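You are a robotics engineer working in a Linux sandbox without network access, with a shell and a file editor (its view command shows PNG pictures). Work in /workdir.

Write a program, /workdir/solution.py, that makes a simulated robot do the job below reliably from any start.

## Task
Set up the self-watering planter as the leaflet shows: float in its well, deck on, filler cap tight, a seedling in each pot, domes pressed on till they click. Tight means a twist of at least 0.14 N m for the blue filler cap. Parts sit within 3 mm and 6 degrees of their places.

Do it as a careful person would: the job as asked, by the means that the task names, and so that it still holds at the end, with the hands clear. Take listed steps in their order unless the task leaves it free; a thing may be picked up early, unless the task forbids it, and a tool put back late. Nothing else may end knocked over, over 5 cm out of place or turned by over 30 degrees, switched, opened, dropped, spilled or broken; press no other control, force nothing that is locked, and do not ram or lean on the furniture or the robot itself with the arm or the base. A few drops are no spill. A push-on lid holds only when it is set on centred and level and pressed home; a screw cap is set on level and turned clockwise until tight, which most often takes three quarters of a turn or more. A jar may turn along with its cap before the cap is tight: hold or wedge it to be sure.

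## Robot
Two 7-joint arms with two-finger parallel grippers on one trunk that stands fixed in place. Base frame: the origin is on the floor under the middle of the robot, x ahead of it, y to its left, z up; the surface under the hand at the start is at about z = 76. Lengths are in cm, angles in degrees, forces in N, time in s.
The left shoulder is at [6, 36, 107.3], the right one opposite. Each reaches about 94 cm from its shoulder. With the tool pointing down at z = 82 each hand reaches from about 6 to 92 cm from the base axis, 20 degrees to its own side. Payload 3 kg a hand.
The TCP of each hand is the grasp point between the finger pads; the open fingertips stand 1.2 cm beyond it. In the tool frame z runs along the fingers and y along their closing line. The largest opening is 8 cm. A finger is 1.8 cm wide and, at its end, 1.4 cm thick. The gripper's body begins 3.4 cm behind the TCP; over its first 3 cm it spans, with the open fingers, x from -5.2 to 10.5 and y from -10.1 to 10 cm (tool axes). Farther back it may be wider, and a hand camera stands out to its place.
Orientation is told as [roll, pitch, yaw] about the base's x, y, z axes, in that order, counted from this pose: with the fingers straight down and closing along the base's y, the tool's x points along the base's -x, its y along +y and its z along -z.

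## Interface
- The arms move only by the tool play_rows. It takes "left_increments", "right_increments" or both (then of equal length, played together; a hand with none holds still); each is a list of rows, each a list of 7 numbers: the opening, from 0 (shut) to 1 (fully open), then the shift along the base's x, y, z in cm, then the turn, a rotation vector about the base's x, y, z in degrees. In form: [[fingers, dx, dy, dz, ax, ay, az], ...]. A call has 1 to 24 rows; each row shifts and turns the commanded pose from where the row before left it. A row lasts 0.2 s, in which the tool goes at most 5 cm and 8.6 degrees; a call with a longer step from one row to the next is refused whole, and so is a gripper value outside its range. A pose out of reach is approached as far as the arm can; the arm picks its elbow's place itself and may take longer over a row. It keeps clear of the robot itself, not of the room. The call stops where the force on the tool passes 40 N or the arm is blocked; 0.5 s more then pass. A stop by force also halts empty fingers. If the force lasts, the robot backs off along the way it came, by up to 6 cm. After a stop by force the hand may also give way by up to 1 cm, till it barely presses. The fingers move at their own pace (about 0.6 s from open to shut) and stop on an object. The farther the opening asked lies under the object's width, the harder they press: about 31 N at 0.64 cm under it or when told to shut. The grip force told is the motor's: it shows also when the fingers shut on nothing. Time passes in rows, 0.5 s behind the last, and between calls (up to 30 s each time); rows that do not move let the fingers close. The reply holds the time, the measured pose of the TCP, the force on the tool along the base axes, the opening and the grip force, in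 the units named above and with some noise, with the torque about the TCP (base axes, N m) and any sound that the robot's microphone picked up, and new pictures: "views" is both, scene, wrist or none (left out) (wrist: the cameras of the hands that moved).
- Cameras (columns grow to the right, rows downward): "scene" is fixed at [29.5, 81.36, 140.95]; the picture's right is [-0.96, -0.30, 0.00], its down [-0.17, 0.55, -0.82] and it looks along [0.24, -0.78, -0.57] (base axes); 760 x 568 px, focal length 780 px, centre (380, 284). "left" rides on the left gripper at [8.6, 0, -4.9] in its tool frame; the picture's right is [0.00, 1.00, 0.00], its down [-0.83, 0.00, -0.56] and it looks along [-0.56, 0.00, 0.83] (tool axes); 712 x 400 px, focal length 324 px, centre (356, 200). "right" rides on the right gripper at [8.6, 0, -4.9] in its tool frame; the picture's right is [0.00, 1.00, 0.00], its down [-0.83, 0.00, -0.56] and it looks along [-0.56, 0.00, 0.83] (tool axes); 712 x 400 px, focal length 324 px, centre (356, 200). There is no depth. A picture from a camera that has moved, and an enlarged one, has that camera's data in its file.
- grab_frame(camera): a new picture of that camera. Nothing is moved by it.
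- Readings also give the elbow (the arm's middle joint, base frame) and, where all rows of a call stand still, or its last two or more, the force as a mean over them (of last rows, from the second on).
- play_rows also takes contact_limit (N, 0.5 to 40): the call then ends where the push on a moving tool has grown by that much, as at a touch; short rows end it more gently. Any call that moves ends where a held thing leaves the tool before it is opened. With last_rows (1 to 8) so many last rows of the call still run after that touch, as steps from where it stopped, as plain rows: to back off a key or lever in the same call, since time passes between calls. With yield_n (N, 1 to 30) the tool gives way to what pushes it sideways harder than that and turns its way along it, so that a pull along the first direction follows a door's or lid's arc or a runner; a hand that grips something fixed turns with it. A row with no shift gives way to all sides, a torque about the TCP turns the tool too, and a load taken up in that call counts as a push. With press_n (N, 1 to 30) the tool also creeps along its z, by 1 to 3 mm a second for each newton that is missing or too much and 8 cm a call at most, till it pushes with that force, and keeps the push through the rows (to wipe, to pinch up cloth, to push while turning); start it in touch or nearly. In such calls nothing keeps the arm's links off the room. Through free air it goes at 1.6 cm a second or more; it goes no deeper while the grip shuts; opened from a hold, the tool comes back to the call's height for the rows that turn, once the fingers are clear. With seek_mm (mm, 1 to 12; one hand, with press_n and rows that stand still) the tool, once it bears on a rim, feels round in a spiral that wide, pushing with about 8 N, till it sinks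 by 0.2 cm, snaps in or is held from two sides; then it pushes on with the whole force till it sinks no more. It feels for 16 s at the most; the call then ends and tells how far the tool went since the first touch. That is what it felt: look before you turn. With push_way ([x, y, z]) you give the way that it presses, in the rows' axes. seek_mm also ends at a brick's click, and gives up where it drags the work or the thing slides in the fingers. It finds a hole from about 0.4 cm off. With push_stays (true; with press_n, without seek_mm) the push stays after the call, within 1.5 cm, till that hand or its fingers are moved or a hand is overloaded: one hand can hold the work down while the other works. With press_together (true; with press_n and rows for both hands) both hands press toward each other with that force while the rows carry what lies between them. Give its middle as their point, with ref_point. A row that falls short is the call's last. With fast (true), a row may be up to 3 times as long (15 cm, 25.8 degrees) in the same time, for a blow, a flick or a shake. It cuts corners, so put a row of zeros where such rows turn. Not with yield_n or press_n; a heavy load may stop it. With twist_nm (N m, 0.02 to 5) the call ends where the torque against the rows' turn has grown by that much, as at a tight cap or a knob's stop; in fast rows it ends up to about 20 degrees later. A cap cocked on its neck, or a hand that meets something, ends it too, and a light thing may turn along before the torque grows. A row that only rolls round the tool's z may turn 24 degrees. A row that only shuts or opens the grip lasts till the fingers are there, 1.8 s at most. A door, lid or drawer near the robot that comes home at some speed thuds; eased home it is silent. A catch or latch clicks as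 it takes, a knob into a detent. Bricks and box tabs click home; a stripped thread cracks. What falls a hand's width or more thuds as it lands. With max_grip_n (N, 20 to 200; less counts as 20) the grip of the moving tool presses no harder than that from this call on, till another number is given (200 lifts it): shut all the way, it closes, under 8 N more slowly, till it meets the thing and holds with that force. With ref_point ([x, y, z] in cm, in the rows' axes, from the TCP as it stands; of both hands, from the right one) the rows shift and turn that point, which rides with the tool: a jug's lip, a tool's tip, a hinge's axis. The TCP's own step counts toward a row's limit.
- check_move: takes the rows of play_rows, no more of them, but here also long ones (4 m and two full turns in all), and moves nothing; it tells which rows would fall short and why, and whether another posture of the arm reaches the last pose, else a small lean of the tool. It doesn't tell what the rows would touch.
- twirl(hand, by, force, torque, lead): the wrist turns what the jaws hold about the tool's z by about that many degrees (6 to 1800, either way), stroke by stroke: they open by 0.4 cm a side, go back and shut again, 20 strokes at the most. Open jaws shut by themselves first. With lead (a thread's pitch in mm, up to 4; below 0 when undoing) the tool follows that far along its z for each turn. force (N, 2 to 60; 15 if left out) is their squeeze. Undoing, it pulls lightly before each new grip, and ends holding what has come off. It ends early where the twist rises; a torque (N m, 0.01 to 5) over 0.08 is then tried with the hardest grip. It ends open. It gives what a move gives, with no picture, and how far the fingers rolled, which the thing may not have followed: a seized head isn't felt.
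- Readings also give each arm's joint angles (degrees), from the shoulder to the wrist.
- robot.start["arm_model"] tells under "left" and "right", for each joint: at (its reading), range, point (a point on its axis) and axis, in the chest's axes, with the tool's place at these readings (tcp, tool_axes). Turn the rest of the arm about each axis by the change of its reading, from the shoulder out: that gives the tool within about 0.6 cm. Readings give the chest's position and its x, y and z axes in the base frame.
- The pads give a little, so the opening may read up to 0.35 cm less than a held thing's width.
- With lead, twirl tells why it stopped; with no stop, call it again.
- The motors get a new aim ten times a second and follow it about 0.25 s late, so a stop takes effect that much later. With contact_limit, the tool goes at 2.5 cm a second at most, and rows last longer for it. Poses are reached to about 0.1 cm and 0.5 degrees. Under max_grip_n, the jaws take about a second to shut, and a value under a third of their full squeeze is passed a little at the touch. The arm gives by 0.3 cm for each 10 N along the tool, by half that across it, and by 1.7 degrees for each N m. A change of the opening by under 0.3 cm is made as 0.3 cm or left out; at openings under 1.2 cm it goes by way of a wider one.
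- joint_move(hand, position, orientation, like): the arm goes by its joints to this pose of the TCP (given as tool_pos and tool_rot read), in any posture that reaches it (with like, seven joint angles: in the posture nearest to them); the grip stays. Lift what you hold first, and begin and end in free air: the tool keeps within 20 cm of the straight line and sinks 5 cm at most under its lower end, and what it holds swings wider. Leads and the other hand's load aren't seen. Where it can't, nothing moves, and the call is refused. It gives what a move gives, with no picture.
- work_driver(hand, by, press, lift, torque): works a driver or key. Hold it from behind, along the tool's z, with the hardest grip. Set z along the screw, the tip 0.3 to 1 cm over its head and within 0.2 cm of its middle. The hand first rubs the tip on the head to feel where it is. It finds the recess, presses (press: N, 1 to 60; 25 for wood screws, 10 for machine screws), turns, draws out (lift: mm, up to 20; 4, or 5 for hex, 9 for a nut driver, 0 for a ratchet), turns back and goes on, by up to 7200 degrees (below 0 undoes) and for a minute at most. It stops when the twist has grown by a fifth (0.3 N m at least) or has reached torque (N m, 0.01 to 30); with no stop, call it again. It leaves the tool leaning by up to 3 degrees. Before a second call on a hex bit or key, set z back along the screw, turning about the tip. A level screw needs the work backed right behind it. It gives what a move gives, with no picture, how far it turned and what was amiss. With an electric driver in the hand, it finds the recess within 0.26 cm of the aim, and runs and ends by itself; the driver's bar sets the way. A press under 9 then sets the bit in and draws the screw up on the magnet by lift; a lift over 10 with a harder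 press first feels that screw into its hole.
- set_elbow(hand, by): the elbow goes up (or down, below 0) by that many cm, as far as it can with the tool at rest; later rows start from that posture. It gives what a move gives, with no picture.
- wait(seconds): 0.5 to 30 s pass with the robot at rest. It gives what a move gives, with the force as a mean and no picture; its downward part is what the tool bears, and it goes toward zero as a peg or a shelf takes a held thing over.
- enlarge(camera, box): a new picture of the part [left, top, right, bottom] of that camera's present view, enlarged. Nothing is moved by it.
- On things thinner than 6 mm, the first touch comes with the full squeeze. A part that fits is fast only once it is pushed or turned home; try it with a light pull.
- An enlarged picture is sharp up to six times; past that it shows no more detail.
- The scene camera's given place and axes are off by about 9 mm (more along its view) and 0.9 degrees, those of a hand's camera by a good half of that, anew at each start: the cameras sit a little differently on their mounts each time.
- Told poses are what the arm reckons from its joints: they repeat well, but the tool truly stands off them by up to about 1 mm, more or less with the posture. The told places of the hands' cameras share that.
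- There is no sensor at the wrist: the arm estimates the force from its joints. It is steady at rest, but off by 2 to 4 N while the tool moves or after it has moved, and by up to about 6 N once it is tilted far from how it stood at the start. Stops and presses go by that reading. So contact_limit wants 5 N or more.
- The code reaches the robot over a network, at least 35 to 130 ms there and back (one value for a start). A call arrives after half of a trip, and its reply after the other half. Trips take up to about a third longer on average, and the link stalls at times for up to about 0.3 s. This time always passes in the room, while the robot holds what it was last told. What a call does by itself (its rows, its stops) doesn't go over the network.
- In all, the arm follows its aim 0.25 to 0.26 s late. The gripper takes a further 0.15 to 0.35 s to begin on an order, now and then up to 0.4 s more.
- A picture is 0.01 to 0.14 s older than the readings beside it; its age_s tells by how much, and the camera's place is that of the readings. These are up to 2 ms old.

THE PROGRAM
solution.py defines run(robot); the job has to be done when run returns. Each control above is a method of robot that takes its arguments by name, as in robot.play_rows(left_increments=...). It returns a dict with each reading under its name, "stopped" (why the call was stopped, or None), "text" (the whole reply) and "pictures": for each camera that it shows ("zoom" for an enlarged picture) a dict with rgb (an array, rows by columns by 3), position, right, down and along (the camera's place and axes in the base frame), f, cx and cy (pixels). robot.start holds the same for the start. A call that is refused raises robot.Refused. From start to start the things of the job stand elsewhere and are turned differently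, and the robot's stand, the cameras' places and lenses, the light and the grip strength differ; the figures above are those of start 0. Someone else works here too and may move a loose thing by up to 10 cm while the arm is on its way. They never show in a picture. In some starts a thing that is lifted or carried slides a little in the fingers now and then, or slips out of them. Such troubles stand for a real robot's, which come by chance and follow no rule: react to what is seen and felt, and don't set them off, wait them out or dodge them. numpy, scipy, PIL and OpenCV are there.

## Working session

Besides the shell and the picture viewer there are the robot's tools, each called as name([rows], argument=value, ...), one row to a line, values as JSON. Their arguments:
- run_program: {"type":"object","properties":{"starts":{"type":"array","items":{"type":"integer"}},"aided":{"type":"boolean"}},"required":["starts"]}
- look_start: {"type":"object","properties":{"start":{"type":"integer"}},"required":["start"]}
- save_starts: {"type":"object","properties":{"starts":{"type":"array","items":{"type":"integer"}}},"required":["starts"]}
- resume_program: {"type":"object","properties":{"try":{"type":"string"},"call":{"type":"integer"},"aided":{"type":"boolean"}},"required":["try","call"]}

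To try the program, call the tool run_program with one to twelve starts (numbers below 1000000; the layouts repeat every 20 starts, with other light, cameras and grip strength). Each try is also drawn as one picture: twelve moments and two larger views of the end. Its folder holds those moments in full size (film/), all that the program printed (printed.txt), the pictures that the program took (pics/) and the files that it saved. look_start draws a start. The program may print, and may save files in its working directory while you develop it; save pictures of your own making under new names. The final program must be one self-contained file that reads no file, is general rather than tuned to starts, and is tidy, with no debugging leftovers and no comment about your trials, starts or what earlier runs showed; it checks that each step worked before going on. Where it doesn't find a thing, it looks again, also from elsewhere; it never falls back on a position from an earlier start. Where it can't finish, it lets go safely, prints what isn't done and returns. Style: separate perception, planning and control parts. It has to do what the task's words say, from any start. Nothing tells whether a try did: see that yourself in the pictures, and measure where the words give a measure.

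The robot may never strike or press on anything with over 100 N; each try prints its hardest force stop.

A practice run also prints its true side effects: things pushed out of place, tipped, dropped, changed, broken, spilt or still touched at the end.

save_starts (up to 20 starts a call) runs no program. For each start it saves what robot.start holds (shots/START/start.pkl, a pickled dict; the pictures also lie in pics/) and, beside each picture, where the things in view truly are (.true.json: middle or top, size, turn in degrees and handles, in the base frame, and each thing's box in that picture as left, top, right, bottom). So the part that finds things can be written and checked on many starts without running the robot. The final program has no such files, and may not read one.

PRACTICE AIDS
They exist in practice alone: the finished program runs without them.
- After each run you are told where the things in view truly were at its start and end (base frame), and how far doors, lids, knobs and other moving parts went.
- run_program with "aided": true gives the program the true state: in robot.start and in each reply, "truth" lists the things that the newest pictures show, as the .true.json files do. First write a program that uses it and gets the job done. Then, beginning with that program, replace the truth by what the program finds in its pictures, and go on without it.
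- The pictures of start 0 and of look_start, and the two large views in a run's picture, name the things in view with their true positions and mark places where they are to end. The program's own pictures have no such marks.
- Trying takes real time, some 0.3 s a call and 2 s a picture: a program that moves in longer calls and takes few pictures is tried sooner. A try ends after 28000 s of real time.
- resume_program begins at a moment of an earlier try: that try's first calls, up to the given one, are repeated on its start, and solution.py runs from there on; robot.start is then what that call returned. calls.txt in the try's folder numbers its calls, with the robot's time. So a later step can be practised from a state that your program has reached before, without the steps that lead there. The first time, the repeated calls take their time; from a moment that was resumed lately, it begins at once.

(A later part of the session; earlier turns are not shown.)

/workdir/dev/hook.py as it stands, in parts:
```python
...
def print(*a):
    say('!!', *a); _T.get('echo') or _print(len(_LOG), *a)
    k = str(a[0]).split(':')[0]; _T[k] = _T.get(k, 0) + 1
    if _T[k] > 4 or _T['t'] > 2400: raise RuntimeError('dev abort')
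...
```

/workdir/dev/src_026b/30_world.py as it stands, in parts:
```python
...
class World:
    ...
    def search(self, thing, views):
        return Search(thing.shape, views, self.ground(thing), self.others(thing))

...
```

View /workdir/runs/027_start69/film.png

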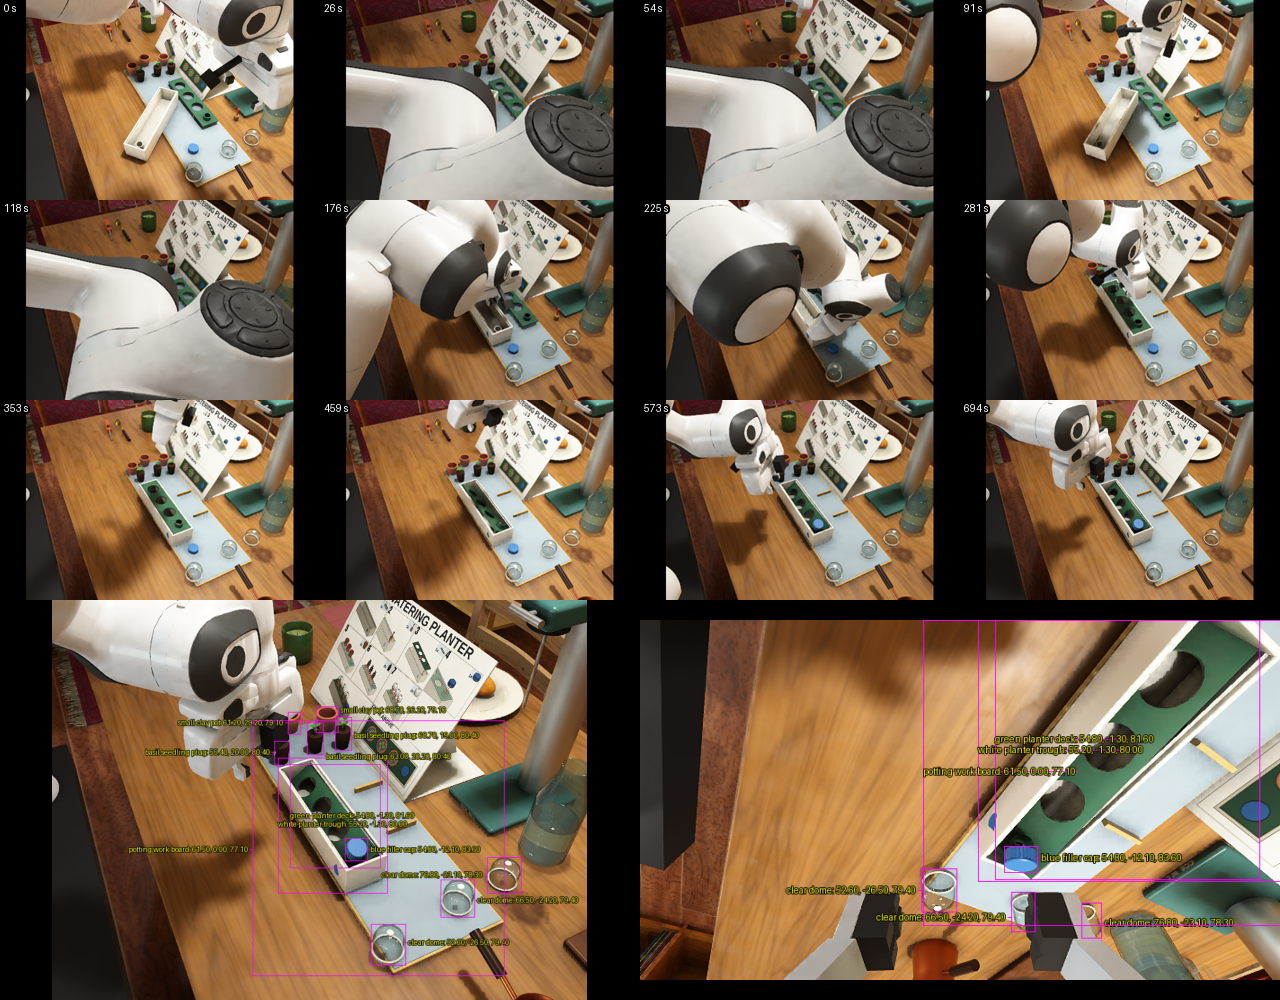

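```bash
cd /workdir && cat src/22_fit.py src/24_search.py
```

```text
# ======================================================================================================
# Perception: exact places, by fitting the models' edges to the pictures
# ======================================================================================================

class Belief:
    """Where a thing is expected before it is measured: spreads in cm and degrees along the given axes."""

    def __init__(self, pose, shift=1.0, tilt=10.0, axes=np.eye(3)):
        self.pose = pose
        self.weights = np.kron(np.eye(2), axes.T) / np.r_[np.ones(3) * shift, np.ones(3) * tilt][:, None]

    def error(self, pose):
        return np.r_[pose.p - self.pose.p, turn_vector(pose.R @ self.pose.R.T)]


class Fit:
    """Moves things, and cameras on their mounts, till the things' edges lie on those in the pictures."""

    VIEW_SPREAD = 0.04

    def __init__(self, things, views, others=(), beliefs=None, cameras=(), shifts=None):
        self.things, self.views, self.others, self.cameras = list(things), views, others, list(cameras)
        self.beliefs = beliefs or [Belief(thing.pose) for thing in things]
        self.shifts = np.zeros((len(views), 3)) if shifts is None else np.array(shifts)
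        self.first_shift = 6 * (len(self.things) + len(self.cameras))

    def run(self, *reaches):
        for reach in reaches:
            self.step(reach)
        return self

    def measurements(self, reach):
        """Edge offsets in pixels, their slopes by all unknowns, and how far they were sought."""
        for (i, thing), (j, view) in itertools.product(enumerate(self.things), enumerate(self.views)):
            points, _, normals = view.outline(thing, self.others)
            if len(points) < 5:
                continue
            eye, sought = view.eye, max(reach * view.scale(thing.middle), 1.5)
            seen = eye.to_local(points + self.shifts[j])
            offsets, found = view.edges_near(view.pixels(seen), normals, sought)
            slope = view.f / seen[:, 2:] * np.c_[normals, -np.sum(normals * seen[:, :2], axis=1) / seen[:, 2]]
            by_place = slope @ eye.R.T
            J = np.zeros((len(points), self.first_shift + self.shifts.size))
            J[:, 6 * i:6 * i + 6] = np.c_[by_place, np.radians(np.cross(points - thing.pose.p, by_place))]
            J[:, self.first_shift + 3 * j:][:, :3] = by_place
            if view.camera in self.cameras:
                k = 6 * (len(self.things) + self.cameras.index(view.camera))
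                J[:, k:k + 6] = -np.c_[slope, np.radians(np.cross(seen, slope))]
            yield offsets[found], J[found], np.full(found.sum(), sought)

    def step(self, reach):
        found = list(self.measurements(reach))
        if not found:
            return
        offsets, J, sought = (np.concatenate(part) for part in zip(*found))
        beliefs = self.beliefs + [Belief(Pose(), 0.7, 0.7)] * len(self.cameras)
        poses = [thing.pose for thing in self.things] + [camera.mount for camera in self.cameras]
        stiffness = block_diag(*(b.weights.T @ b.weights for b in beliefs), np.eye(self.shifts.size) / self.VIEW_SPREAD ** 2)
        error = np.concatenate([b.error(pose) for b, pose in zip(beliefs, poses)] + [self.shifts.ravel()])
        change = np.zeros(J.shape[1])
        for _ in range(4):
            weights = 1 / ((0.3 * sought) ** 2 + (offsets - J @ change) ** 2)
            weighted = J.T * weights
            change = np.linalg.solve(weighted @ J + stiffness, weighted @ offsets - stiffness @ error)
        changes = change[:self.first_shift].reshape(-1, 6)
        for thing, by in zip(self.things, changes):
            thing.pose = Pose(thing.pose.p + by[:3], turn(by[3:]) @ thing.pose.R)
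        for camera, by in zip(self.cameras, changes[len(self.things):]):
            camera.mount = camera.mount @ Pose(by[:3], turn(by[3:]))
        self.shifts += change[self.first_shift:].reshape(-1, 3)

    def support(self, within=0.06):
        """The share of the edge points in view that have an edge of the picture right beside them."""
        hits = total = 0
        for thing, (view, shift) in itertools.product(self.things, zip(self.views, self.shifts)):
            points, _, normals = view.outline(thing, self.others)
            if len(points):
                near = max(within * view.scale(thing.middle), 0.8)
                offsets, found = view.edges_near(view.project(points + shift), normals, 2 * near)
                hits, total = hits + np.sum(found & (abs(offsets) < near)), total + len(points)
        return hits / (total + 10)


# ======================================================================================================
# Perception: finding things, by trying the ways in which they can rest
# ======================================================================================================

TABLE_Z, PAD = 76.0, 0.3
SURE, LIKELY = 0.72, 0.46


def axis_rotations(step):
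    """Rotations that point a round thing's axis in all directions, about that many degrees apart."""
    rotations = []
    for tilt in np.linspace(0, 180, int(round(180 / step)) + 1):
        for way in np.linspace(0, 360, max(1, int(round(360 / step * np.sin(np.radians(tilt))))), endpoint=False):
            rotations.append(tilted(tilt, way))
    return rotations


def yawed(yaws, roll=0.0):
    return list(turn(np.outer(yaws, EZ)) @ turn(roll * EX))


def best_of(things):
    return max(things, key=lambda thing: thing.score)


class Ground:
    """The height of the table, or of the given things on it, all over the place of work."""

    CELL, LOW, HIGH = 0.25, np.array([10.0, -80.0]), np.array([120.0, 80.0])

    def __init__(self, things=(), height=TABLE_Z):
        self.heights = np.full(((self.HIGH - self.LOW) / self.CELL).astype(int), height, np.float32)
        for thing in things:
            shape = thing.shape
            inside = grid(*(np.linspace(a + 0.05, b - 0.05, int((b - a) / 0.2) + 1) for a, b in zip(shape.low, shape.high)))
            points = thing.pose.to_world(inside[shape.distance(inside) < 0.05])
            np.maximum.at(self.heights, self.cells(points), points[:, 2] + 0.05)

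    def cells(self, points):
        index = ((points[..., :2] - self.LOW) / self.CELL).astype(int).clip(0, np.array(self.heights.shape) - 1)
        return index[..., 0], index[..., 1]

    def under(self, points):
        return self.heights[self.cells(points)]

    def rest(self, shape, R, spots):
        """The origins of the shape, so turned, when it is let down with its middle over each spot."""
        skin = (shape.skin - shape.middle) @ R.T
        skin = skin[skin[:, 2] < skin[:, 2].min() + 2.5]
        skin = skin[::len(skin) // 60 + 1]
        z = (self.under(spots[:, None] + 0.93 * skin[:, :2]) - skin[:, 2]).max(axis=1)
        return np.c_[spots, z] - R @ shape.middle


class Search:
    """Looks for one kind of thing in some pictures."""

    def __init__(self, shape, views, ground, others=()):
        self.shape, self.views, self.ground, self.others = shape, views, ground, list(others)

    def scores(self, R, places, tolerance, others=()):
        """Colour and edge scores, from 0 to 1, of the shape at each place."""
        thing = Thing(self.shape, Pose(places[len(places) // 2], R))
        shifts = places - thing.pose.p
        likeness, shown = sum(view.colour_scores(thing, shifts, tolerance) for view in self.views).swapaxes(0, 1)
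        colour = np.prod(0.05 + 0.95 * likeness / (shown + 0.1), axis=0)
        if tolerance > 1:
            return colour, colour
        met, tried = zip(*(view.edge_scores(thing, shifts, tolerance, others) for view in self.views))
        return colour, sum(met) / (sum(tried) + 15)

    def scan(self, rotations, centre, half, tolerance):
        """The best resting pose for each rotation, near that centre, with its score; the best come first."""
        spots = grid(span(half, tolerance), span(half, tolerance)) + centre[:2]
        found = []
        for R in rotations:
            places = self.ground.rest(self.shape, R, spots)
            colour, edges = self.scores(R, places, tolerance)
            score = colour ** 0.3 * edges ** 0.7
            found.append((score.max(), Pose(places[score.argmax()], R)))
        return sorted(found, key=lambda entry: -entry[0])

    def fitted(self, belief, reach=0.45):
        """The thing, fitted to the edges from that belief, with its match and score from 0 to 1."""
        thing = Thing(self.shape, belief.pose)
        near = [other for other in self.others if other.distance(thing.middle) < 12 + norm(self.shape.high)]
        fit = Fit([thing], self.views, near, [belief]).run(*np.geomspace(reach, 0.12, 4))
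        colour, edges = self.scores(thing.pose.R, thing.pose.p[None], 0.15, near)
        thing.match = float(np.sqrt(edges[0] * fit.support()))
        thing.score = float(colour[0] ** 0.2 * thing.match ** 0.8)
        return thing

    def polish(self, pose, tilt, height=0.2):
        return self.fitted(Belief(pose, (1, 1, height), (tilt, tilt, 10)))

    def near(self, pose, tilt, half=0.9, height=0.08):
        """The thing close to that pose, at about the same height."""
        shifts = grid(span(half, 0.15), span(half, 0.15), (0,))
        colour, edges = self.scores(pose.R, pose.p + shifts, 0.15, self.others)
        starts = {len(shifts) // 2, edges.argmax(), np.argmax(colour ** 0.2 * edges ** 0.8)}
        return max((self.polish(pose.shifted(shifts[i]), tilt, height) for i in sorted(starts)),
                   key=lambda thing: thing.certainty + thing.match - 0.08 * norm(thing.pose.p - pose.p))

    def nudged(self, poses, shifts, tolerance):
        """Of those poses, each under each of the shifts, the one that meets the pictures best."""
        found = []
        for pose in poses:
            colour, edges = self.scores(pose.R, pose.p + shifts, tolerance, self.others)
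            score = colour ** 0.2 * edges ** 0.8
            found.append((score.max(), pose.shifted(shifts[score.argmax()])))
        return max(found, key=lambda entry: entry[0])[1]

    def held(self, pose, tool):
        """The thing between the fingers: as expected, or slid and turned about their closing line.

        One picture tells depth poorly, so the thing counts as unmoved unless it shows beside its place.
        """
        def fitted(start, shift, turned, axes=tool.R):
            return self.fitted(Belief(start, shift, (0.1, turned, 0.1 if self.shape.round else 2), axes))

        sight = tool.to_local(pose.to_world(self.shape.middle)) - tool.to_local(self.views[0].eye.p)
        axes = tool.R @ turn(np.degrees(np.arctan2(sight[0], sight[2])) * EY)
        thing = fitted(pose, (0.1, 0.05, 0.004), 0.1, axes) if self.shape.round else fitted(pose, 0.1, 0.1)
        slid, turned = fitted(pose, (0.15, 0.05, 0.1), 0.1), fitted(pose, (0.15, 0.05, 0.1), 4.0)
        if abs((thing.pose.p - pose.p) @ axes[:, 0]) > 0.2 or slid.match > thing.match + 0.1:
            thing = slid
        if turned.match > slid.match + 0.04 and angle_between(turned.pose.axis, pose.axis) > 2.5:
            thing = turned
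        if thing.match < 0.75:
            pivot = tool.along(PAD)
            poses = [pivot @ Pose(R=turn(by * EY)) @ pivot.inverse() @ pose for by in span(40, 4)]
            start = self.nudged(poses, grid(span(1.4, 0.2), (0,), span(1.4, 0.2)) @ tool.R.T, 0.2)
            far = fitted(start, (0.15, 0.05, 0.1), 4.0)
            if far.match > max(thing.match + 0.08, slid.match + 0.08, 0.55):
                return far
        return thing

    def best(self, poses, *tilts):
        return best_of(self.polish(pose, tilt) for pose in poses for tilt in tilts)

    def long_thing(self, centre, half, tilts=(0.3,), roll=0.0):
        """The best place for a long thing, level but for that roll about its length, anywhere near that centre."""
        quarters, rotations = centre[:2] + half / 2 * grid((-1, 1), (-1, 1)), yawed(np.arange(0, 360, 10), roll)
        found = [entry for quarter in quarters for entry in self.scan(rotations, quarter, half / 2, 2.0)[:4]]
        for count, yaws, reach, tolerance in ((16, span(7.5, 2.5), 2.4, 0.6), (4, span(2, 1), 0.9, 0.3)):
            found = [self.scan(yawed(pose.yaw + yaws, roll), pose.to_world(self.shape.middle), reach, tolerance)[0]
                     for _, pose in found[:count]]
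            found.sort(key=lambda entry: -entry[0])
        pose = self.best([pose for _, pose in found[:3]], *tilts).pose
        variants = [Pose(R=turn(180 * EZ)), Pose(), Pose(0.45 * EY), Pose(-0.45 * EY)]
        R = yawed([pose.yaw], roll)[0]
        resting = Pose(self.ground.rest(self.shape, R, pose.to_world(self.shape.middle)[None, :2])[0], R)
        return self.best([start @ variant for start in (pose, resting) for variant in variants], max(tilts))

    def fallen_thing(self, centre, half, found):
        """A long thing that may have fallen, and lean or lie upside down; found is the best guess so far."""
        for roll in sorted(span(80, 20), key=abs):
            if roll == 0 or found.certainty < 0.6:
                found = best_of([found, self.long_thing(centre, half, (10,) if roll else (0.3, 4), roll)])
        for _ in range(3):
            if found.score < SURE:
                jolts = [Pose(z * EZ, turn([roll, pitch, 0])) for roll, pitch, z in grid((-10, 0, 10), (-5, 0, 5), (-0.5, 0.5))]
                found = best_of([found, *(self.fitted(Belief(found.pose @ jolt)) for jolt in jolts)])
        upturned = self.polish(found.pose @ Pose(0.5 * EZ, turn(180 * EX)), 4)
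        return upturned if upturned.score > found.score + 0.09 else found

    def round_thing(self, centre, half=2.4, again=True):
        """The best pose for a round part near that centre: standing, or else in any way that it can lie."""
        standing = self.polish(self.scan([np.eye(3)], centre, half, 0.3)[0][1], 4)
        if standing.pose.tilt < 6:
            upright = self.polish(Pose(self.ground.rest(self.shape, np.eye(3), standing.middle[None, :2])[0]), 0.03, 0.08)
            standing = upright if upright.score > standing.score - 0.06 else standing
        if standing.score > SURE and standing.pose.tilt < 1:
            return standing
        lying = self.best([pose for _, pose in self.scan(axis_rotations(18)[1:], centre, half, 0.4)[:5]], 12)
        thing = lying if lying.score > standing.score + (0.02 if lying.pose.tilt > 7 else 0.08) else standing
        if again and thing.score > 0.3 and abs(thing.middle - centre)[:2].max() > half - 0.5:
            return best_of([thing, self.round_thing(thing.middle, half, False)])
        return thing

    def spots(self, low, high, count):
        """The places where the shape's own colours gather in all pictures, the clearest first."""
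        xy = grid(np.arange(low[0], high[0], 0.8), np.arange(low[1], high[1], 0.8))
        points = np.vstack([np.c_[xy, self.ground.under(xy) + z] for z in np.linspace(0.9, self.shape.height - 0.9, 3)])
        name = self.shape.patches[0][0]
        white = [other for other in self.others if other.shape in (TROUGH, LEAFLET) and name == "white line"]
        total, seen = np.zeros(len(points)), np.zeros(len(points))
        for view in self.views:
            level = 1 + int(view.f > 500)
            clear = view.clear_of(view.fingers + white, level)
            scale = view.f * max(-view.eye.axis[2], 0.5) / max(view.eye.p[2] - TABLE_Z - 2, 10)
            blur = max(0.6 * self.shape.radius * scale / 2 ** level, 1)
            here, around = (cv2.GaussianBlur(view.colour(name, level, scale) * clear, (0, 0), n * blur) for n in (1, 3))
            votes = (here - around).clip(0) * (1 - around) ** 4
            row, column, inside = view.cells(points, np.zeros((1, 3)), level)
            inside &= clear[row, column]
            total += (np.log(votes[row, column] + 0.02) * inside)[0]
            seen += inside[0]
        votes = np.exp((total + np.log(0.02)) / (seen + 1))
        for other in self.others:
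            votes[other.distance(points) < (1.5 if other.shape is LEAFLET else 0.3)] = 0
        found = []
        while len(found) < count and votes.max() > 0.03:
            found.append(points[votes.argmax()])
            votes[norm((points - found[-1])[:, :2]) < 3.2] = 0
        return found


def calibrate(things, views, others):
    """Finds how the cameras sit on their mounts, from things that many of their pictures show."""
    def aligned(view, half):
        shifts = grid(span(half, 0.2), span(half, 0.2), span(half, 0.6)) @ view.eye.R.T
        return shifts[np.argmax(sum(view.edge_scores(thing, shifts, 0.2, others, 200)[0] for thing in things))]

    views = [view for view in views if sum(len(view.outline(thing, others)[0]) for thing in things) > 130 * len(things)]
    fit = Fit(things, views, others, [Belief(thing.pose, (0.5, 0.5, 0.15), (0.5, 0.5, 3)) for thing in things], {view.camera for view in views})
    for half in (1.3, 0.6):
        fit.shifts = np.array([aligned(view, half) for view in views]).reshape(-1, 3)
        fit.run(0.3)
    return fit.run(0.25, 0.2, 0.15, 0.1, 0.1).support()


def clearest_views(views, point, others, count):
    """Those of the pictures that show the surroundings of that point best."""
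    around = point + grid((-1.5, 1.5), (-1.5, 1.5), (0, 1.5))
    merits = [view.shows(around, others).mean() ** 2 * min(view.scale(point), 30) ** 0.5 for view in views]
    return [views[i] for i in np.argsort(merits)[::-1][:count] if merits[i] > 0.5]
```

```bash
cd /workdir && cat src/20_views.py; cat dev/replay.py
```

```text
# ======================================================================================================
# Perception: pictures
# ======================================================================================================

FINGER = Shape("finger", (-1.3, -0.1, -0.9), (1.3, 1.9, 1.5))
FINGER_ROOT = Shape("finger", (-1.5, 0.0, -4.0), (1.5, 3.2, -0.5))

# Ranges of the measures in View.hues, which are logarithms: ratios of the channels, and the brightness.
COLOURS = {
    "pale": dict(warm=(-0.4, 0.4), purple=(-0.2, 0.2), light=(4.6, 9)),
    "grey blue": dict(warm=(-0.3, -0.03), purple=(-0.17, 0.1), light=(4.2, 9)),
    "white": dict(warm=(-0.02, 0.35), purple=(-0.17, 0.15), light=(4.5, 9)),
    "wood": dict(warm=(0.45, 1.7), purple=(-0.45, -0.06), light=(4.1, 9)),
    "blue": dict(red=(-9, -0.14), blue=(0.14, 9)),
    "green": dict(red=(-9, -0.12), blue=(-0.55, -0.04), purple=(-9, -0.22)),
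    "leaf": dict(red=(-9, -0.12), blue=(-9, -0.5)),
    "red": dict(red=(0.36, 9), crimson=(0.3, 9)),
    "clay": dict(red=(0.38, 1.0), purple=(0.0, 0.6), light=(3.2, 9)),
    "soil": dict(red=(0.0, 0.52), blue=(-0.55, 0.05), light=(0, 4.05)),
}
BOARD_COLOUR = np.array([5.06, 5.18, 5.22], np.float32)


def ramp(x, low, high):
    return np.clip((x - low) / (high - low), 0, 1)


class Camera:
    """What is learned about one hand's camera: how it truly sits on its mount, and its colour cast."""

    def __init__(self):
        self.mount = Pose()
        self.cast = np.zeros(3, np.float32)

    def balance(self, view):
        """Takes the cast from the work board, which is the bluest of the pale surfaces."""
        pale = view.colour("pale", 1) > 0.9
        if pale.sum() > 500:
            logs = np.log(view.smooth(1)[pale] + 6)
            warm = logs[:, 0] - logs[:, 2]
            self.cast = np.median(logs[warm <= np.percentile(warm, 25)], axis=0) - BOARD_COLOUR
        view.maps.clear()


class View:
    """One picture of a hand's camera, and the measurements that are made in it."""

    DIRECTIONS = 8

    def __init__(self, camera, picture, tool, opening):
        axes = np.c_[picture["right"], picture["down"], picture["along"]]
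        self.camera, self.tool = camera, tool
        self.told = Pose(picture["position"], Rotation.from_matrix(axes).as_matrix())
        self.f, self.centre = picture["f"], np.array([picture["cx"], picture["cy"]]) - 0.5
        self.rgb = np.asarray(picture["rgb"], np.uint8)[..., :3]
        self.size = np.array(self.rgb.shape[1::-1])
        self.fingers = [Thing(shape, tool @ Pose(side * opening / 2 * EY, np.diag([side, side, 1])))
                        for side in (1, -1) for shape in (FINGER, FINGER_ROOT)]
        self.maps = {}

    @property
    def eye(self):
        return self.remembered(self.camera.mount, lambda: self.told @ self.camera.mount)

    def pixels(self, seen):
        """Pixels of points that are given in the camera's frame."""
        return self.f * seen[..., :2] / np.maximum(seen[..., 2:], 0.1) + self.centre

    def project(self, points):
        return self.pixels(self.eye.to_local(points))

    def scale(self, point):
        """Pixels to the centimetre at that point."""
        return self.f / max(self.eye.to_local(point)[2], 1.0)

    def shows(self, points, others=()):
        """Which points lie in the picture and are not covered by the fingers or by other things."""
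        pixels, eye = self.project(points), self.eye.p
        shown = np.all((pixels > 3) & (pixels < self.size - 4), axis=-1)
        column, row = pixels[shown].astype(int).T
        by_fingers = not self.clear_of(self.fingers, 0)[row, column].all()
        for other in (*(self.fingers if by_fingers else ()), *others):
            if shown.any():
                shown[shown] = ~other.hides(points[shown], eye)
        return shown

    def outline(self, thing, others=()):
        """The thing's edge points that show, with their pixels and the edges' normals in the picture."""
        points, tangents = thing.outline(self.eye.p)
        shown = self.shows(points, [other for other in others if other is not thing])
        if thing.shape.round:
            column, row = (self.project(points[shown]) / 4).astype(int).T
            shown[shown] = self.colour("leaf", 2)[row, column] < 0.15
        points, pixels = points[shown], self.project(points[shown])
        along = unit(self.project(points + 0.01 * tangents[shown]) - pixels)
        return points, pixels, np.c_[-along[:, 1], along[:, 0]]

    def remembered(self, key, make):
        if key not in self.maps:
            self.maps[key] = make()
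        return self.maps[key]

    def smooth(self, level):
        """The picture, halved that many times."""
        if level == 0:
            return self.remembered(0, lambda: cv2.GaussianBlur(self.rgb.astype(np.float32), (0, 0), 0.7))
        return self.remembered(level, lambda: cv2.pyrDown(self.smooth(level - 1)))

    def edges_near(self, pixels, normals, reach):
        """How far along each normal the likeliest edge lies, within reach pixels, and whether there is one."""
        level = int(np.clip(np.log2(reach / 3), 0, 3))
        reach = reach / 2 ** level
        steps = span(reach + 1, 0.5)
        along = np.c_[normals[:, 1], -normals[:, 0]]
        taps = []
        for aside in (-1.5, 0, 1.5):
            at = np.float32(pixels[:, None] / 2 ** level + steps[:, None] * normals[:, None] + aside * along[:, None])
            taps.append(cv2.remap(self.smooth(level), at, None, cv2.INTER_LINEAR, borderMode=cv2.BORDER_REPLICATE))
        colours = sum(taps) / 3
        slope = norm(colours[:, 2:] - colours[:, :-2])
        before, here, after = slope[:, :-2], slope[:, 1:-1], slope[:, 2:]
        contrast = here / (norm(colours[:, 2:-2]) + 20)
        straight = here > 0.6 * norm(taps[2] - taps[0])[:, 2:-2]
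        peak = (here >= after) & (here > before) & (contrast > 0.02) & (here > np.clip(np.percentile(slope, 35), 1.2, 2.5)) & straight
        merit = peak * np.sqrt(contrast.clip(max=0.3)) * np.exp(-(steps[2:-2] / reach) ** 2)
        best = np.arange(len(pixels)), merit.argmax(axis=1)
        between = 0.25 * (before - after)[best] / np.minimum((before - 2 * here + after)[best], -1e-6)
        return (steps[2:-2][best[1]] + between) * 2 ** level, merit[best] > 0

    def edge_map(self, level):
        """For each pixel and direction, how near a clear edge of that direction lies (0 to 255)."""
        def make():
            picture = self.smooth(level)
            dx, dy = (cv2.Sobel(picture, -1, *order) / (norm(picture)[..., None] + 25) / 8 for order in ((1, 0), (0, 1)))
            strongest = np.argmax(dx ** 2 + dy ** 2, axis=2)[..., None]
            dx, dy = (np.take_along_axis(d, strongest, 2)[..., 0] for d in (dx, dy))
            ridge = cv2.Canny(np.int16(dx * 1e4), np.int16(dy * 1e4), 100, 150, L2gradient=True) > 0
            power = dx ** 2 + dy ** 2
            clear, angle = ridge * power / (power + 0.025 ** 2), np.arctan2(dy, dx)
            layers = []
            for k in range(self.DIRECTIONS):
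                layer = np.uint8(255 * clear * (4 * np.cos(2 * (angle - k * np.pi / self.DIRECTIONS)) - 2.5).clip(0, 1))
                wider = [np.uint8(share * cv2.dilate(layer, cv2.getStructuringElement(cv2.MORPH_ELLIPSE, (n, n))))
                         for n, share in ((3, 0.85), (5, 0.45))]
                layers.append(np.maximum.reduce([layer, *wider]))
            return np.stack(layers, axis=-1)
        return self.remembered(("edges", level), make)

    def cells(self, points, shifts, level):
        """Rows and columns, at that level, of the points under each of the shifts, and which lie in the picture."""
        eye = self.eye
        x, y, z = np.float32(eye.to_local(points)).T[:, None] + np.float32(shifts @ eye.R).T[..., None]
        near = np.float32(self.f / 2 ** level) / np.maximum(z, 1)
        row, column = ((c * near + np.float32(o / 2 ** level + 0.5)).astype(np.int32) for c, o in zip((y, x), self.centre[::-1]))
        rows, columns = self.smooth(level).shape[:2]
        inside = (row >= 0) & (row < rows) & (column >= 0) & (column < columns)
        return row * inside, column * inside, inside

    def level_for(self, point, tolerance):
        return int(np.clip(np.rint(np.log2(tolerance * self.scale(point) / 1.5)), 0, 4))

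    def edge_scores(self, thing, shifts, tolerance, others=(), most=90):
        """How well the thing's edges meet the picture's under each shift, and the number of points tried."""
        points, _, normals = self.outline(thing, others)
        every = len(points) // most + 1
        level = self.level_for(thing.middle, tolerance)
        direction = np.rint(np.arctan2(normals[::every, 1], normals[::every, 0]) / np.pi * self.DIRECTIONS).astype(int)
        row, column, inside = self.cells(points[::every], shifts, level)
        met = self.edge_map(level)[row, column, direction % self.DIRECTIONS] * inside
        return met.sum(axis=1) * (every / 255), len(points)

    def hues(self):
        unclipped = ramp(self.smooth(0).min(axis=2, keepdims=True), 240, 215)
        r, g, b = np.moveaxis(np.log(self.smooth(0) + 6) - self.camera.cast * unclipped, 2, 0)
        return dict(red=r - g, blue=b - g, warm=r - b, purple=r + b - 2 * g, crimson=r + 1.5 * b - 2.5 * g,
                    light=g, whiteness=np.minimum(r, b))

    def colour(self, name, level, scale=8.0):
        """How much each pixel looks like that colour, from 0 to 1; a line is judged at scale pixels to the cm."""
        if name.startswith("not "):
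            return 1 - self.colour(name[4:], level, scale)
        width = 2 * int(0.6 * 1.3 ** np.rint(np.log(scale) / np.log(1.3))) + 1 if name == "white line" else 0

        def pyramid():
            hues = self.hues()
            if width:
                ridge = cv2.morphologyEx(hues["whiteness"], cv2.MORPH_TOPHAT, np.ones((width, width), np.uint8))
                likeness = cv2.dilate(ramp(ridge, 0.08, 0.22) * ramp(abs(hues["warm"]), 0.6, 0.4), np.ones((3, 3)))
            else:
                margins = [np.minimum(hues[measure] - low, high - hues[measure]) / (0.15 if measure == "light" else 0.04)
                           for measure, (low, high) in COLOURS[name].items()]
                likeness = np.prod(ramp(np.array(margins), -1, 1), axis=0)
            levels = itertools.accumulate(range(3), lambda picture, _: cv2.pyrDown(picture), initial=likeness)
            return [np.uint8(255 * picture + 0.5) for picture in levels]
        return self.remembered((name, width), pyramid)[level] * np.float32(1 / 255)

    def colour_scores(self, thing, shifts, tolerance):
        """For each of the thing's colour patches and each shift: the summed likeness, and the share in view."""
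        level = max(self.level_for(thing.middle, tolerance) - 1, 0)
        scores = []
        for name, points in thing.shape.patches:
            row, column, inside = self.cells(thing.pose.to_world(points), shifts, level)
            inside &= self.clear_of(self.fingers, level)[row, column]
            likeness = self.colour(name, level, self.scale(thing.middle))[row, column]
            scores.append([(likeness * inside).mean(axis=1), inside.mean(axis=1)])
        return np.array(scores)

    def clear_of(self, things, level):
        """The pixels on which none of those things shows."""
        def make():
            mask = np.ones(self.smooth(level).shape[:2], np.uint8)
            for thing in things:
                seen = self.eye.to_local(thing.skin)
                corners = self.pixels(seen[seen[:, 2] > 1]) / 2 ** level
                if len(corners):
                    cv2.fillConvexPoly(mask, cv2.convexHull(np.int32(np.rint(corners))), 0)
            return mask > 0
        return self.remembered((level, *(thing.pose for thing in things)), make)


"replay.py RUN [own] [calls...] : runs the program against a logged try; draws the last fit made after each given call"
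import sys,glob,os,pickle
os.environ['OMP_NUM_THREADS']='1';os.environ['OPENBLAS_NUM_THREADS']='1'
RUN=sorted(glob.glob(f'/workdir/runs/{sys.argv[1]}*'))[0];ARG=sys.argv[2:]
if 'own' in ARG: ARG.remove('own');exec(compile(open(RUN+'/solution.py').read(),'sol','exec'))
else:
    for _f in sorted(glob.glob('/workdir/src/[0-9]*.py'))+['/workdir/dev/hook.py']: exec(compile(open(_f).read(),_f,'exec'))
_s=open('/workdir/dev/lib.py').read();exec(_s[_s.index('def draw'):])
WANT=[int(a) for a in ARG if a.isdigit()];FITS={};STATE={}
class End(BaseException): pass
class Replay:
    class Refused(Exception): pass
    def __init__(s): s.start,s.log=pickle.load(open(RUN+'/log.pkl','rb'));s.i=0
    def __getattr__(s,name):
        def call(**k):
            if s.i>=len(s.log) or (WANT and s.i>=max(WANT)): raise End
            while s.log[s.i][0]!=name or (name=='play_rows' and set(k)!=set(s.log[s.i][1])):
                if name=='check_move': return dict(text='every row is in reach')
                if name=='play_rows' and s.log[s.i][0]!='check_move' and not (s.log[s.i][0]=='play_rows' and len(s.log[s.i][1])==1): _LOG.append(None) if 0 else 0;return s.last
                s.i+=1;_LOG.append(('skip',))
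                if s.i>=len(s.log): raise End
            r=s.log[s.i][2];s.i+=1
            if isinstance(r,str): raise s.Refused(r)
            if 'left_tool_pos' in r: s.last=r
            return {**r,'pictures':{c:{**p,'rgb':cv2.imdecode(p['rgb'],-1)} for c,p in r['pictures'].items()}}
        return call
def keep(r,s,*b):
    if len(_LOG) in WANT: FITS.setdefault((len(_LOG),s.shape.name,id(s.views[-1]),len(s.views)),[]).append((r,s.views,[Thing(o.shape,o.pose) for o in s.others]))
after(Search,'fitted',keep)
after(Job,'__init__',lambda r,s,*a:STATE.update(job=s))
_T['echo']=True
if 'quiet' in ARG: _print=lambda *a:None
try: _run(Spy(Replay()))
except (End,RuntimeError): pass
import builtins;print=builtins.print
def overlays():
    ims=[]
    for k,c in FITS.items():
        t,vs,oth=max(c,key=lambda c:c[0].score)
        if len(vs)==1 or 'all' in ARG:
            for v in vs[-2:]:
                im=draw(v,[t],oth);cv2.putText(im,f'{k[0]} {k[1]} s{t.score:.2f} m{t.match:.2f} t{t.pose.tilt:.0f}',(4,16),0,.55,(255,255,0),2);ims.append(im)
    return ims
if WANT and sys.argv[0].endswith('replay.py'): save(overlays(),2,1 if len(FITS)<7 else .8)
```

```bash
cd /workdir && python dev/replay.py 027_start69 quiet 182 220 251 316 2>&1 | tail -3; grep -n "class Trough" -A48 src/10_parts.py; grep -n "class Assembly" -A30 src/10_parts.py; grep -n "def certainty" -B2 -A6 src/10_parts.py
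```

```text
127:class Trough(Shape):
128-    """An open box with rounded edges, a ledge for the deck along each long wall, and the float's well."""
129-
130-    HALF, WALL, HEIGHT, FLOOR, ROUNDING = (13.49, 3.7), 0.47, 5.8, 0.4, 0.16
131-    LEDGE_Y, LEDGE_Z = 2.8, 5.27
132-    WELL_X, WELL_OUTER, WELL_INNER, WELL_TOP = 10.4, 1.26, 0.91, 3.41
133-
134-    def __init__(self):
135-        (x, y), top = self.HALF, self.HEIGHT
136-        super().__init__("trough", (-x, -y, 0), (x, y, top))
137-        self.edges = joined([*(line((-12.5, at, self.LEDGE_Z), (12.5, at, self.LEDGE_Z), 1.2) for at in (-self.LEDGE_Y, self.LEDGE_Y)),
138-                             *(circle(r, self.WELL_TOP, self.WELL_X, 0.25) for r in (self.WELL_OUTER, self.WELL_INNER))])
139-        self.patches = [("white", grid(span(12, 2), (-3, 0, 3), (top,))),
140-                        ("not white", rectangle(x + 3.5, y + 4, 2.0, 3.0)[0])]
141-
142-    def curves(self, eye):
143-        """A rounded edge shows sharply only where the sight line grazes it."""
144-        curves, r = [self.edges], self.ROUNDING
145-        for (out, along, half, length), side in itertools.product(((EX, EY, *self.HALF), (EY, EX, *self.HALF[::-1])), (1, -1)):
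146-            for inset, z, facing, up in ((r, self.HEIGHT - r, 1, 1), (self.WALL - r, self.HEIGHT - r, -1, 1), (r, r + 0.07, 1, -1)):
147-                axis = side * (half - inset) * out + z * EZ
148-                normal = unit(np.cross(eye - axis, along))
149-                normal = normal * np.sign(normal[2] * up)
150-                if (normal @ out) * side * facing > -0.05:
151-                    point, reach = axis + r * normal, (length - 0.6) * along
152-                    curves.append(line(point - reach, point + reach, 0.03 * length + 0.2))
153-        return joined(curves)
154-
155-    def opaque(self, points):
156-        return self.distance(points) < -0.09
157-
158-    def distance(self, points):
159-        x, y = np.subtract(self.HALF, self.WALL)
160-        hollow = np.minimum(box_distance(points, (-x, -y, self.LEDGE_Z), (x, y, 99)),
161-                            box_distance(points, (-x, -self.LEDGE_Y, self.FLOOR), (x, self.LEDGE_Y, 99)))
162-        walls = np.maximum(super().distance(points), -hollow)
163-        out = np.hypot(points[..., 0] - self.WELL_X, points[..., 1])
164-        well = np.maximum(np.maximum(out - self.WELL_OUTER, self.WELL_INNER - out), points[..., 2] - self.WELL_TOP)
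165-        return np.minimum(walls, np.maximum(well, -points[..., 2]))
166-
167-
168-class Deck(Shape):
169-    HALF, THICKNESS = (12.9, 3.1), 0.5
170-    HOLES_X, HOLE = (-8.8, -2.4, 4.0), 2.1
171-    NECK_X, NECK_OUTER, NECK_INNER, NECK_TOP = 10.4, 1.28, 0.94, 2.12
172-
173-    def __init__(self):
174-        (x, y), top = self.HALF, self.THICKNESS
175-        super().__init__("deck", (-x, -y, 0), (x, y, self.NECK_TOP))
310:class Assembly(Shape):
311-    """The planter as far as it is built, in the frame of its trough. Only the plainest parts lend it their edges."""
312-
313-    def __init__(self, things):
314-        super().__init__("planter", TROUGH.low, TROUGH.high)
315-        self.parts = [Thing(thing.shape, things[0].pose.inverse() @ thing.pose) for thing in things]
316-        top = max(self.parts, key=lambda part: part.shape is DECK)
317-        self.patches = [(colour, top.pose.to_world(points)) for colour, points in top.shape.patches[:2]]
318-
319-    def outline(self, eye):
320-        curves = []
321-        for part in self.parts:
322-            if part.shape in (TROUGH, DECK, POT):
323-                points, tangents = part.outline(eye)
324-                hidden = np.any([other.hides(points, eye) & (other is not part) for other in self.parts], axis=0)
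325-                curves.append((points[~hidden], tangents[~hidden]))
326-        return joined(curves)
327-
328-
281-
282-    @property
283:    def certainty(self):
284-        """For a thing that was expected here: good edges will do, as shadow and glare upset colours."""
285-        return max(self.score, self.match - 0.08)
286-
287-    @property
288-    def middle(self):
289-        return self.pose.to_world(self.shape.middle)
```

View /workdir/v/a.png

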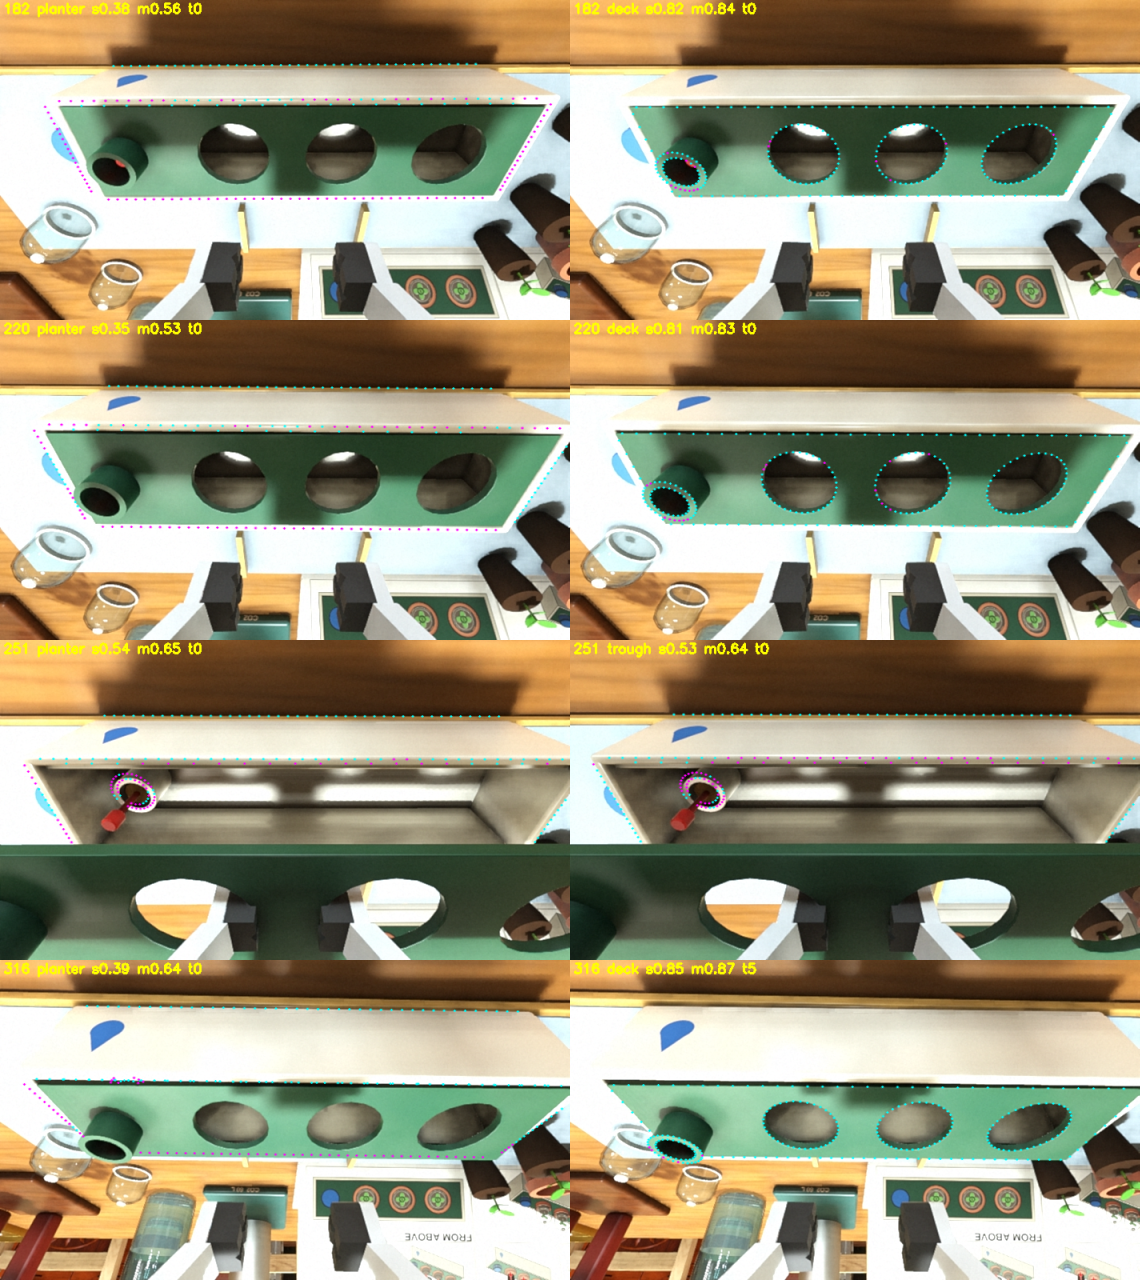

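```bash
cd /workdir && cat > dev/t56.py <<'E'
import glob,re,sys
name=sys.argv[1]
for f in sorted(glob.glob('/workdir/runs/0[23]*/trace.txt')):
    cur=None;out=[]
    for l in open(f):
        m=re.search(r' take (\w+) (.*?) w',l)
        if m: cur=m[2]
        if cur==name:
            if 'stopped in row' in l and 'contact_limit' in l: out.append('x')
            if 'seek_mm' in l: out.append('SEEK')
            m=re.search(r'lowered left (\S+) .* F (\[.*\])',l)
            if m: out.append(m[1])
            m=re.search(r'seen_in '+name+r' (\w+) \[\((\S+), (\S+), .*?\), \(\S+, (\S+), \[\S+, \S+, (\S+)\], (\S+)\)',l)
            if m: out.append(f'{m[1][0]}({m[3]}/{m[4]} z{m[5]} t{m[6]})')
            m=re.search(r'base trough .* err(\[.*\])',l)
            if m: out.append(re.sub(' +',' ',m[1]))
    if out: print(f.split('/')[-2].replace('start',''),*out)
E
python dev/t56.py deck | cut -c1-200
```

```text
025_0 [-0.03 0.02 -0.01] 0.03 T(0.74/0.76 z-0.05 t1.8)
025_10 [-0.05 -0.04 -0.04] 0.23 T(0.61/0.81 z0.21 t1.1)
025_11 [-0.01 0.05 0.03] 0.06 T(0.8/0.8 z-0.04 t0.2)
025_15 [ 0.02 -0.02 0.02] 0.28 T(0.84/0.85 z0.01 t0.3)
025_3 [-0.06 0.08 0.03] 0.03 T(0.7/0.71 z-0.01 t0.7)
025_5 [-0.01 0.09 0.04] -0.01 T(0.83/0.84 z-0.04 t0.4)
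026_41 [0.07 0.01 0.06] 0.06 T(0.81/0.8 z-0.02 t0.5)
026_42 [-0.02 -0.03 0.08] -0.00 T(0.82/0.83 z0.01 t0.2)
026_44 [-0.04 -0.03 0.12] 0.02 T(0.81/0.81 z-0.01 t0.4)
026_51 [-0. -0.03 -0.01] 0.00 T(0.77/0.8 z-0.03 t2.2)
026_52 [0.02 0.06 0.04] 0.02 T(0.85/0.84 z0.0 t0.4)
026_56 [ 0.06 -0. 0.03] 0.07 T(0.82/0.82 z-0.04 t0.2)
026_57 [ 0.03 -0.03 -0.01] 0.06 T(0.82/0.79 z-0.0 t2.0)
026_58 [-0.02 -0.02 0.02] x 0.15 T(0.77/0.77 z-0.04 t1.7)
027_51 [ 0.02 -0.05 -0.01] -0.02 T(0.82/0.81 z-0.04 t1.3)
027_63 [-0.07 0.04 0.02] x x x 0.02 T(0.84/0.85 z0.0 t0.4)
027_66 [-0.06 -0. -0.01] -0.02 T(0.84/0.85 z-0.0 t0.5)
027_67 [ 0.01 0.04 -0.03] 0.08 T(0.84/0.84 z-0.04 t0.7)
027_69 [-0.04 -0.11 -0.02] 0.02 F(0.63/0.84 z0.02 t0.3) [-0.07 -0.08 -0.02] 0.03 F(0.7/0.83 z0.01 t0.1) [-0.27 -0.07 -0.02] x x x x SEEK -0.33 F(0.39/0.38 z-0.07 t2.3) [ 0.04 -0.08 -0.02] 0.22 T(0.55/
027_73 [ 0.01 -0.1 -0.01] 0.01 T(0.83/0.81 z0.01 t0.1)
027_74 [ 0.03 0. -0.08] x 0.12 T(0.84/0.84 z0.0 t0.4)
027_79 [-0.02 0.04 -0.03] x x x 0.03 T(0.82/0.82 z-0.0 t1.6)
```

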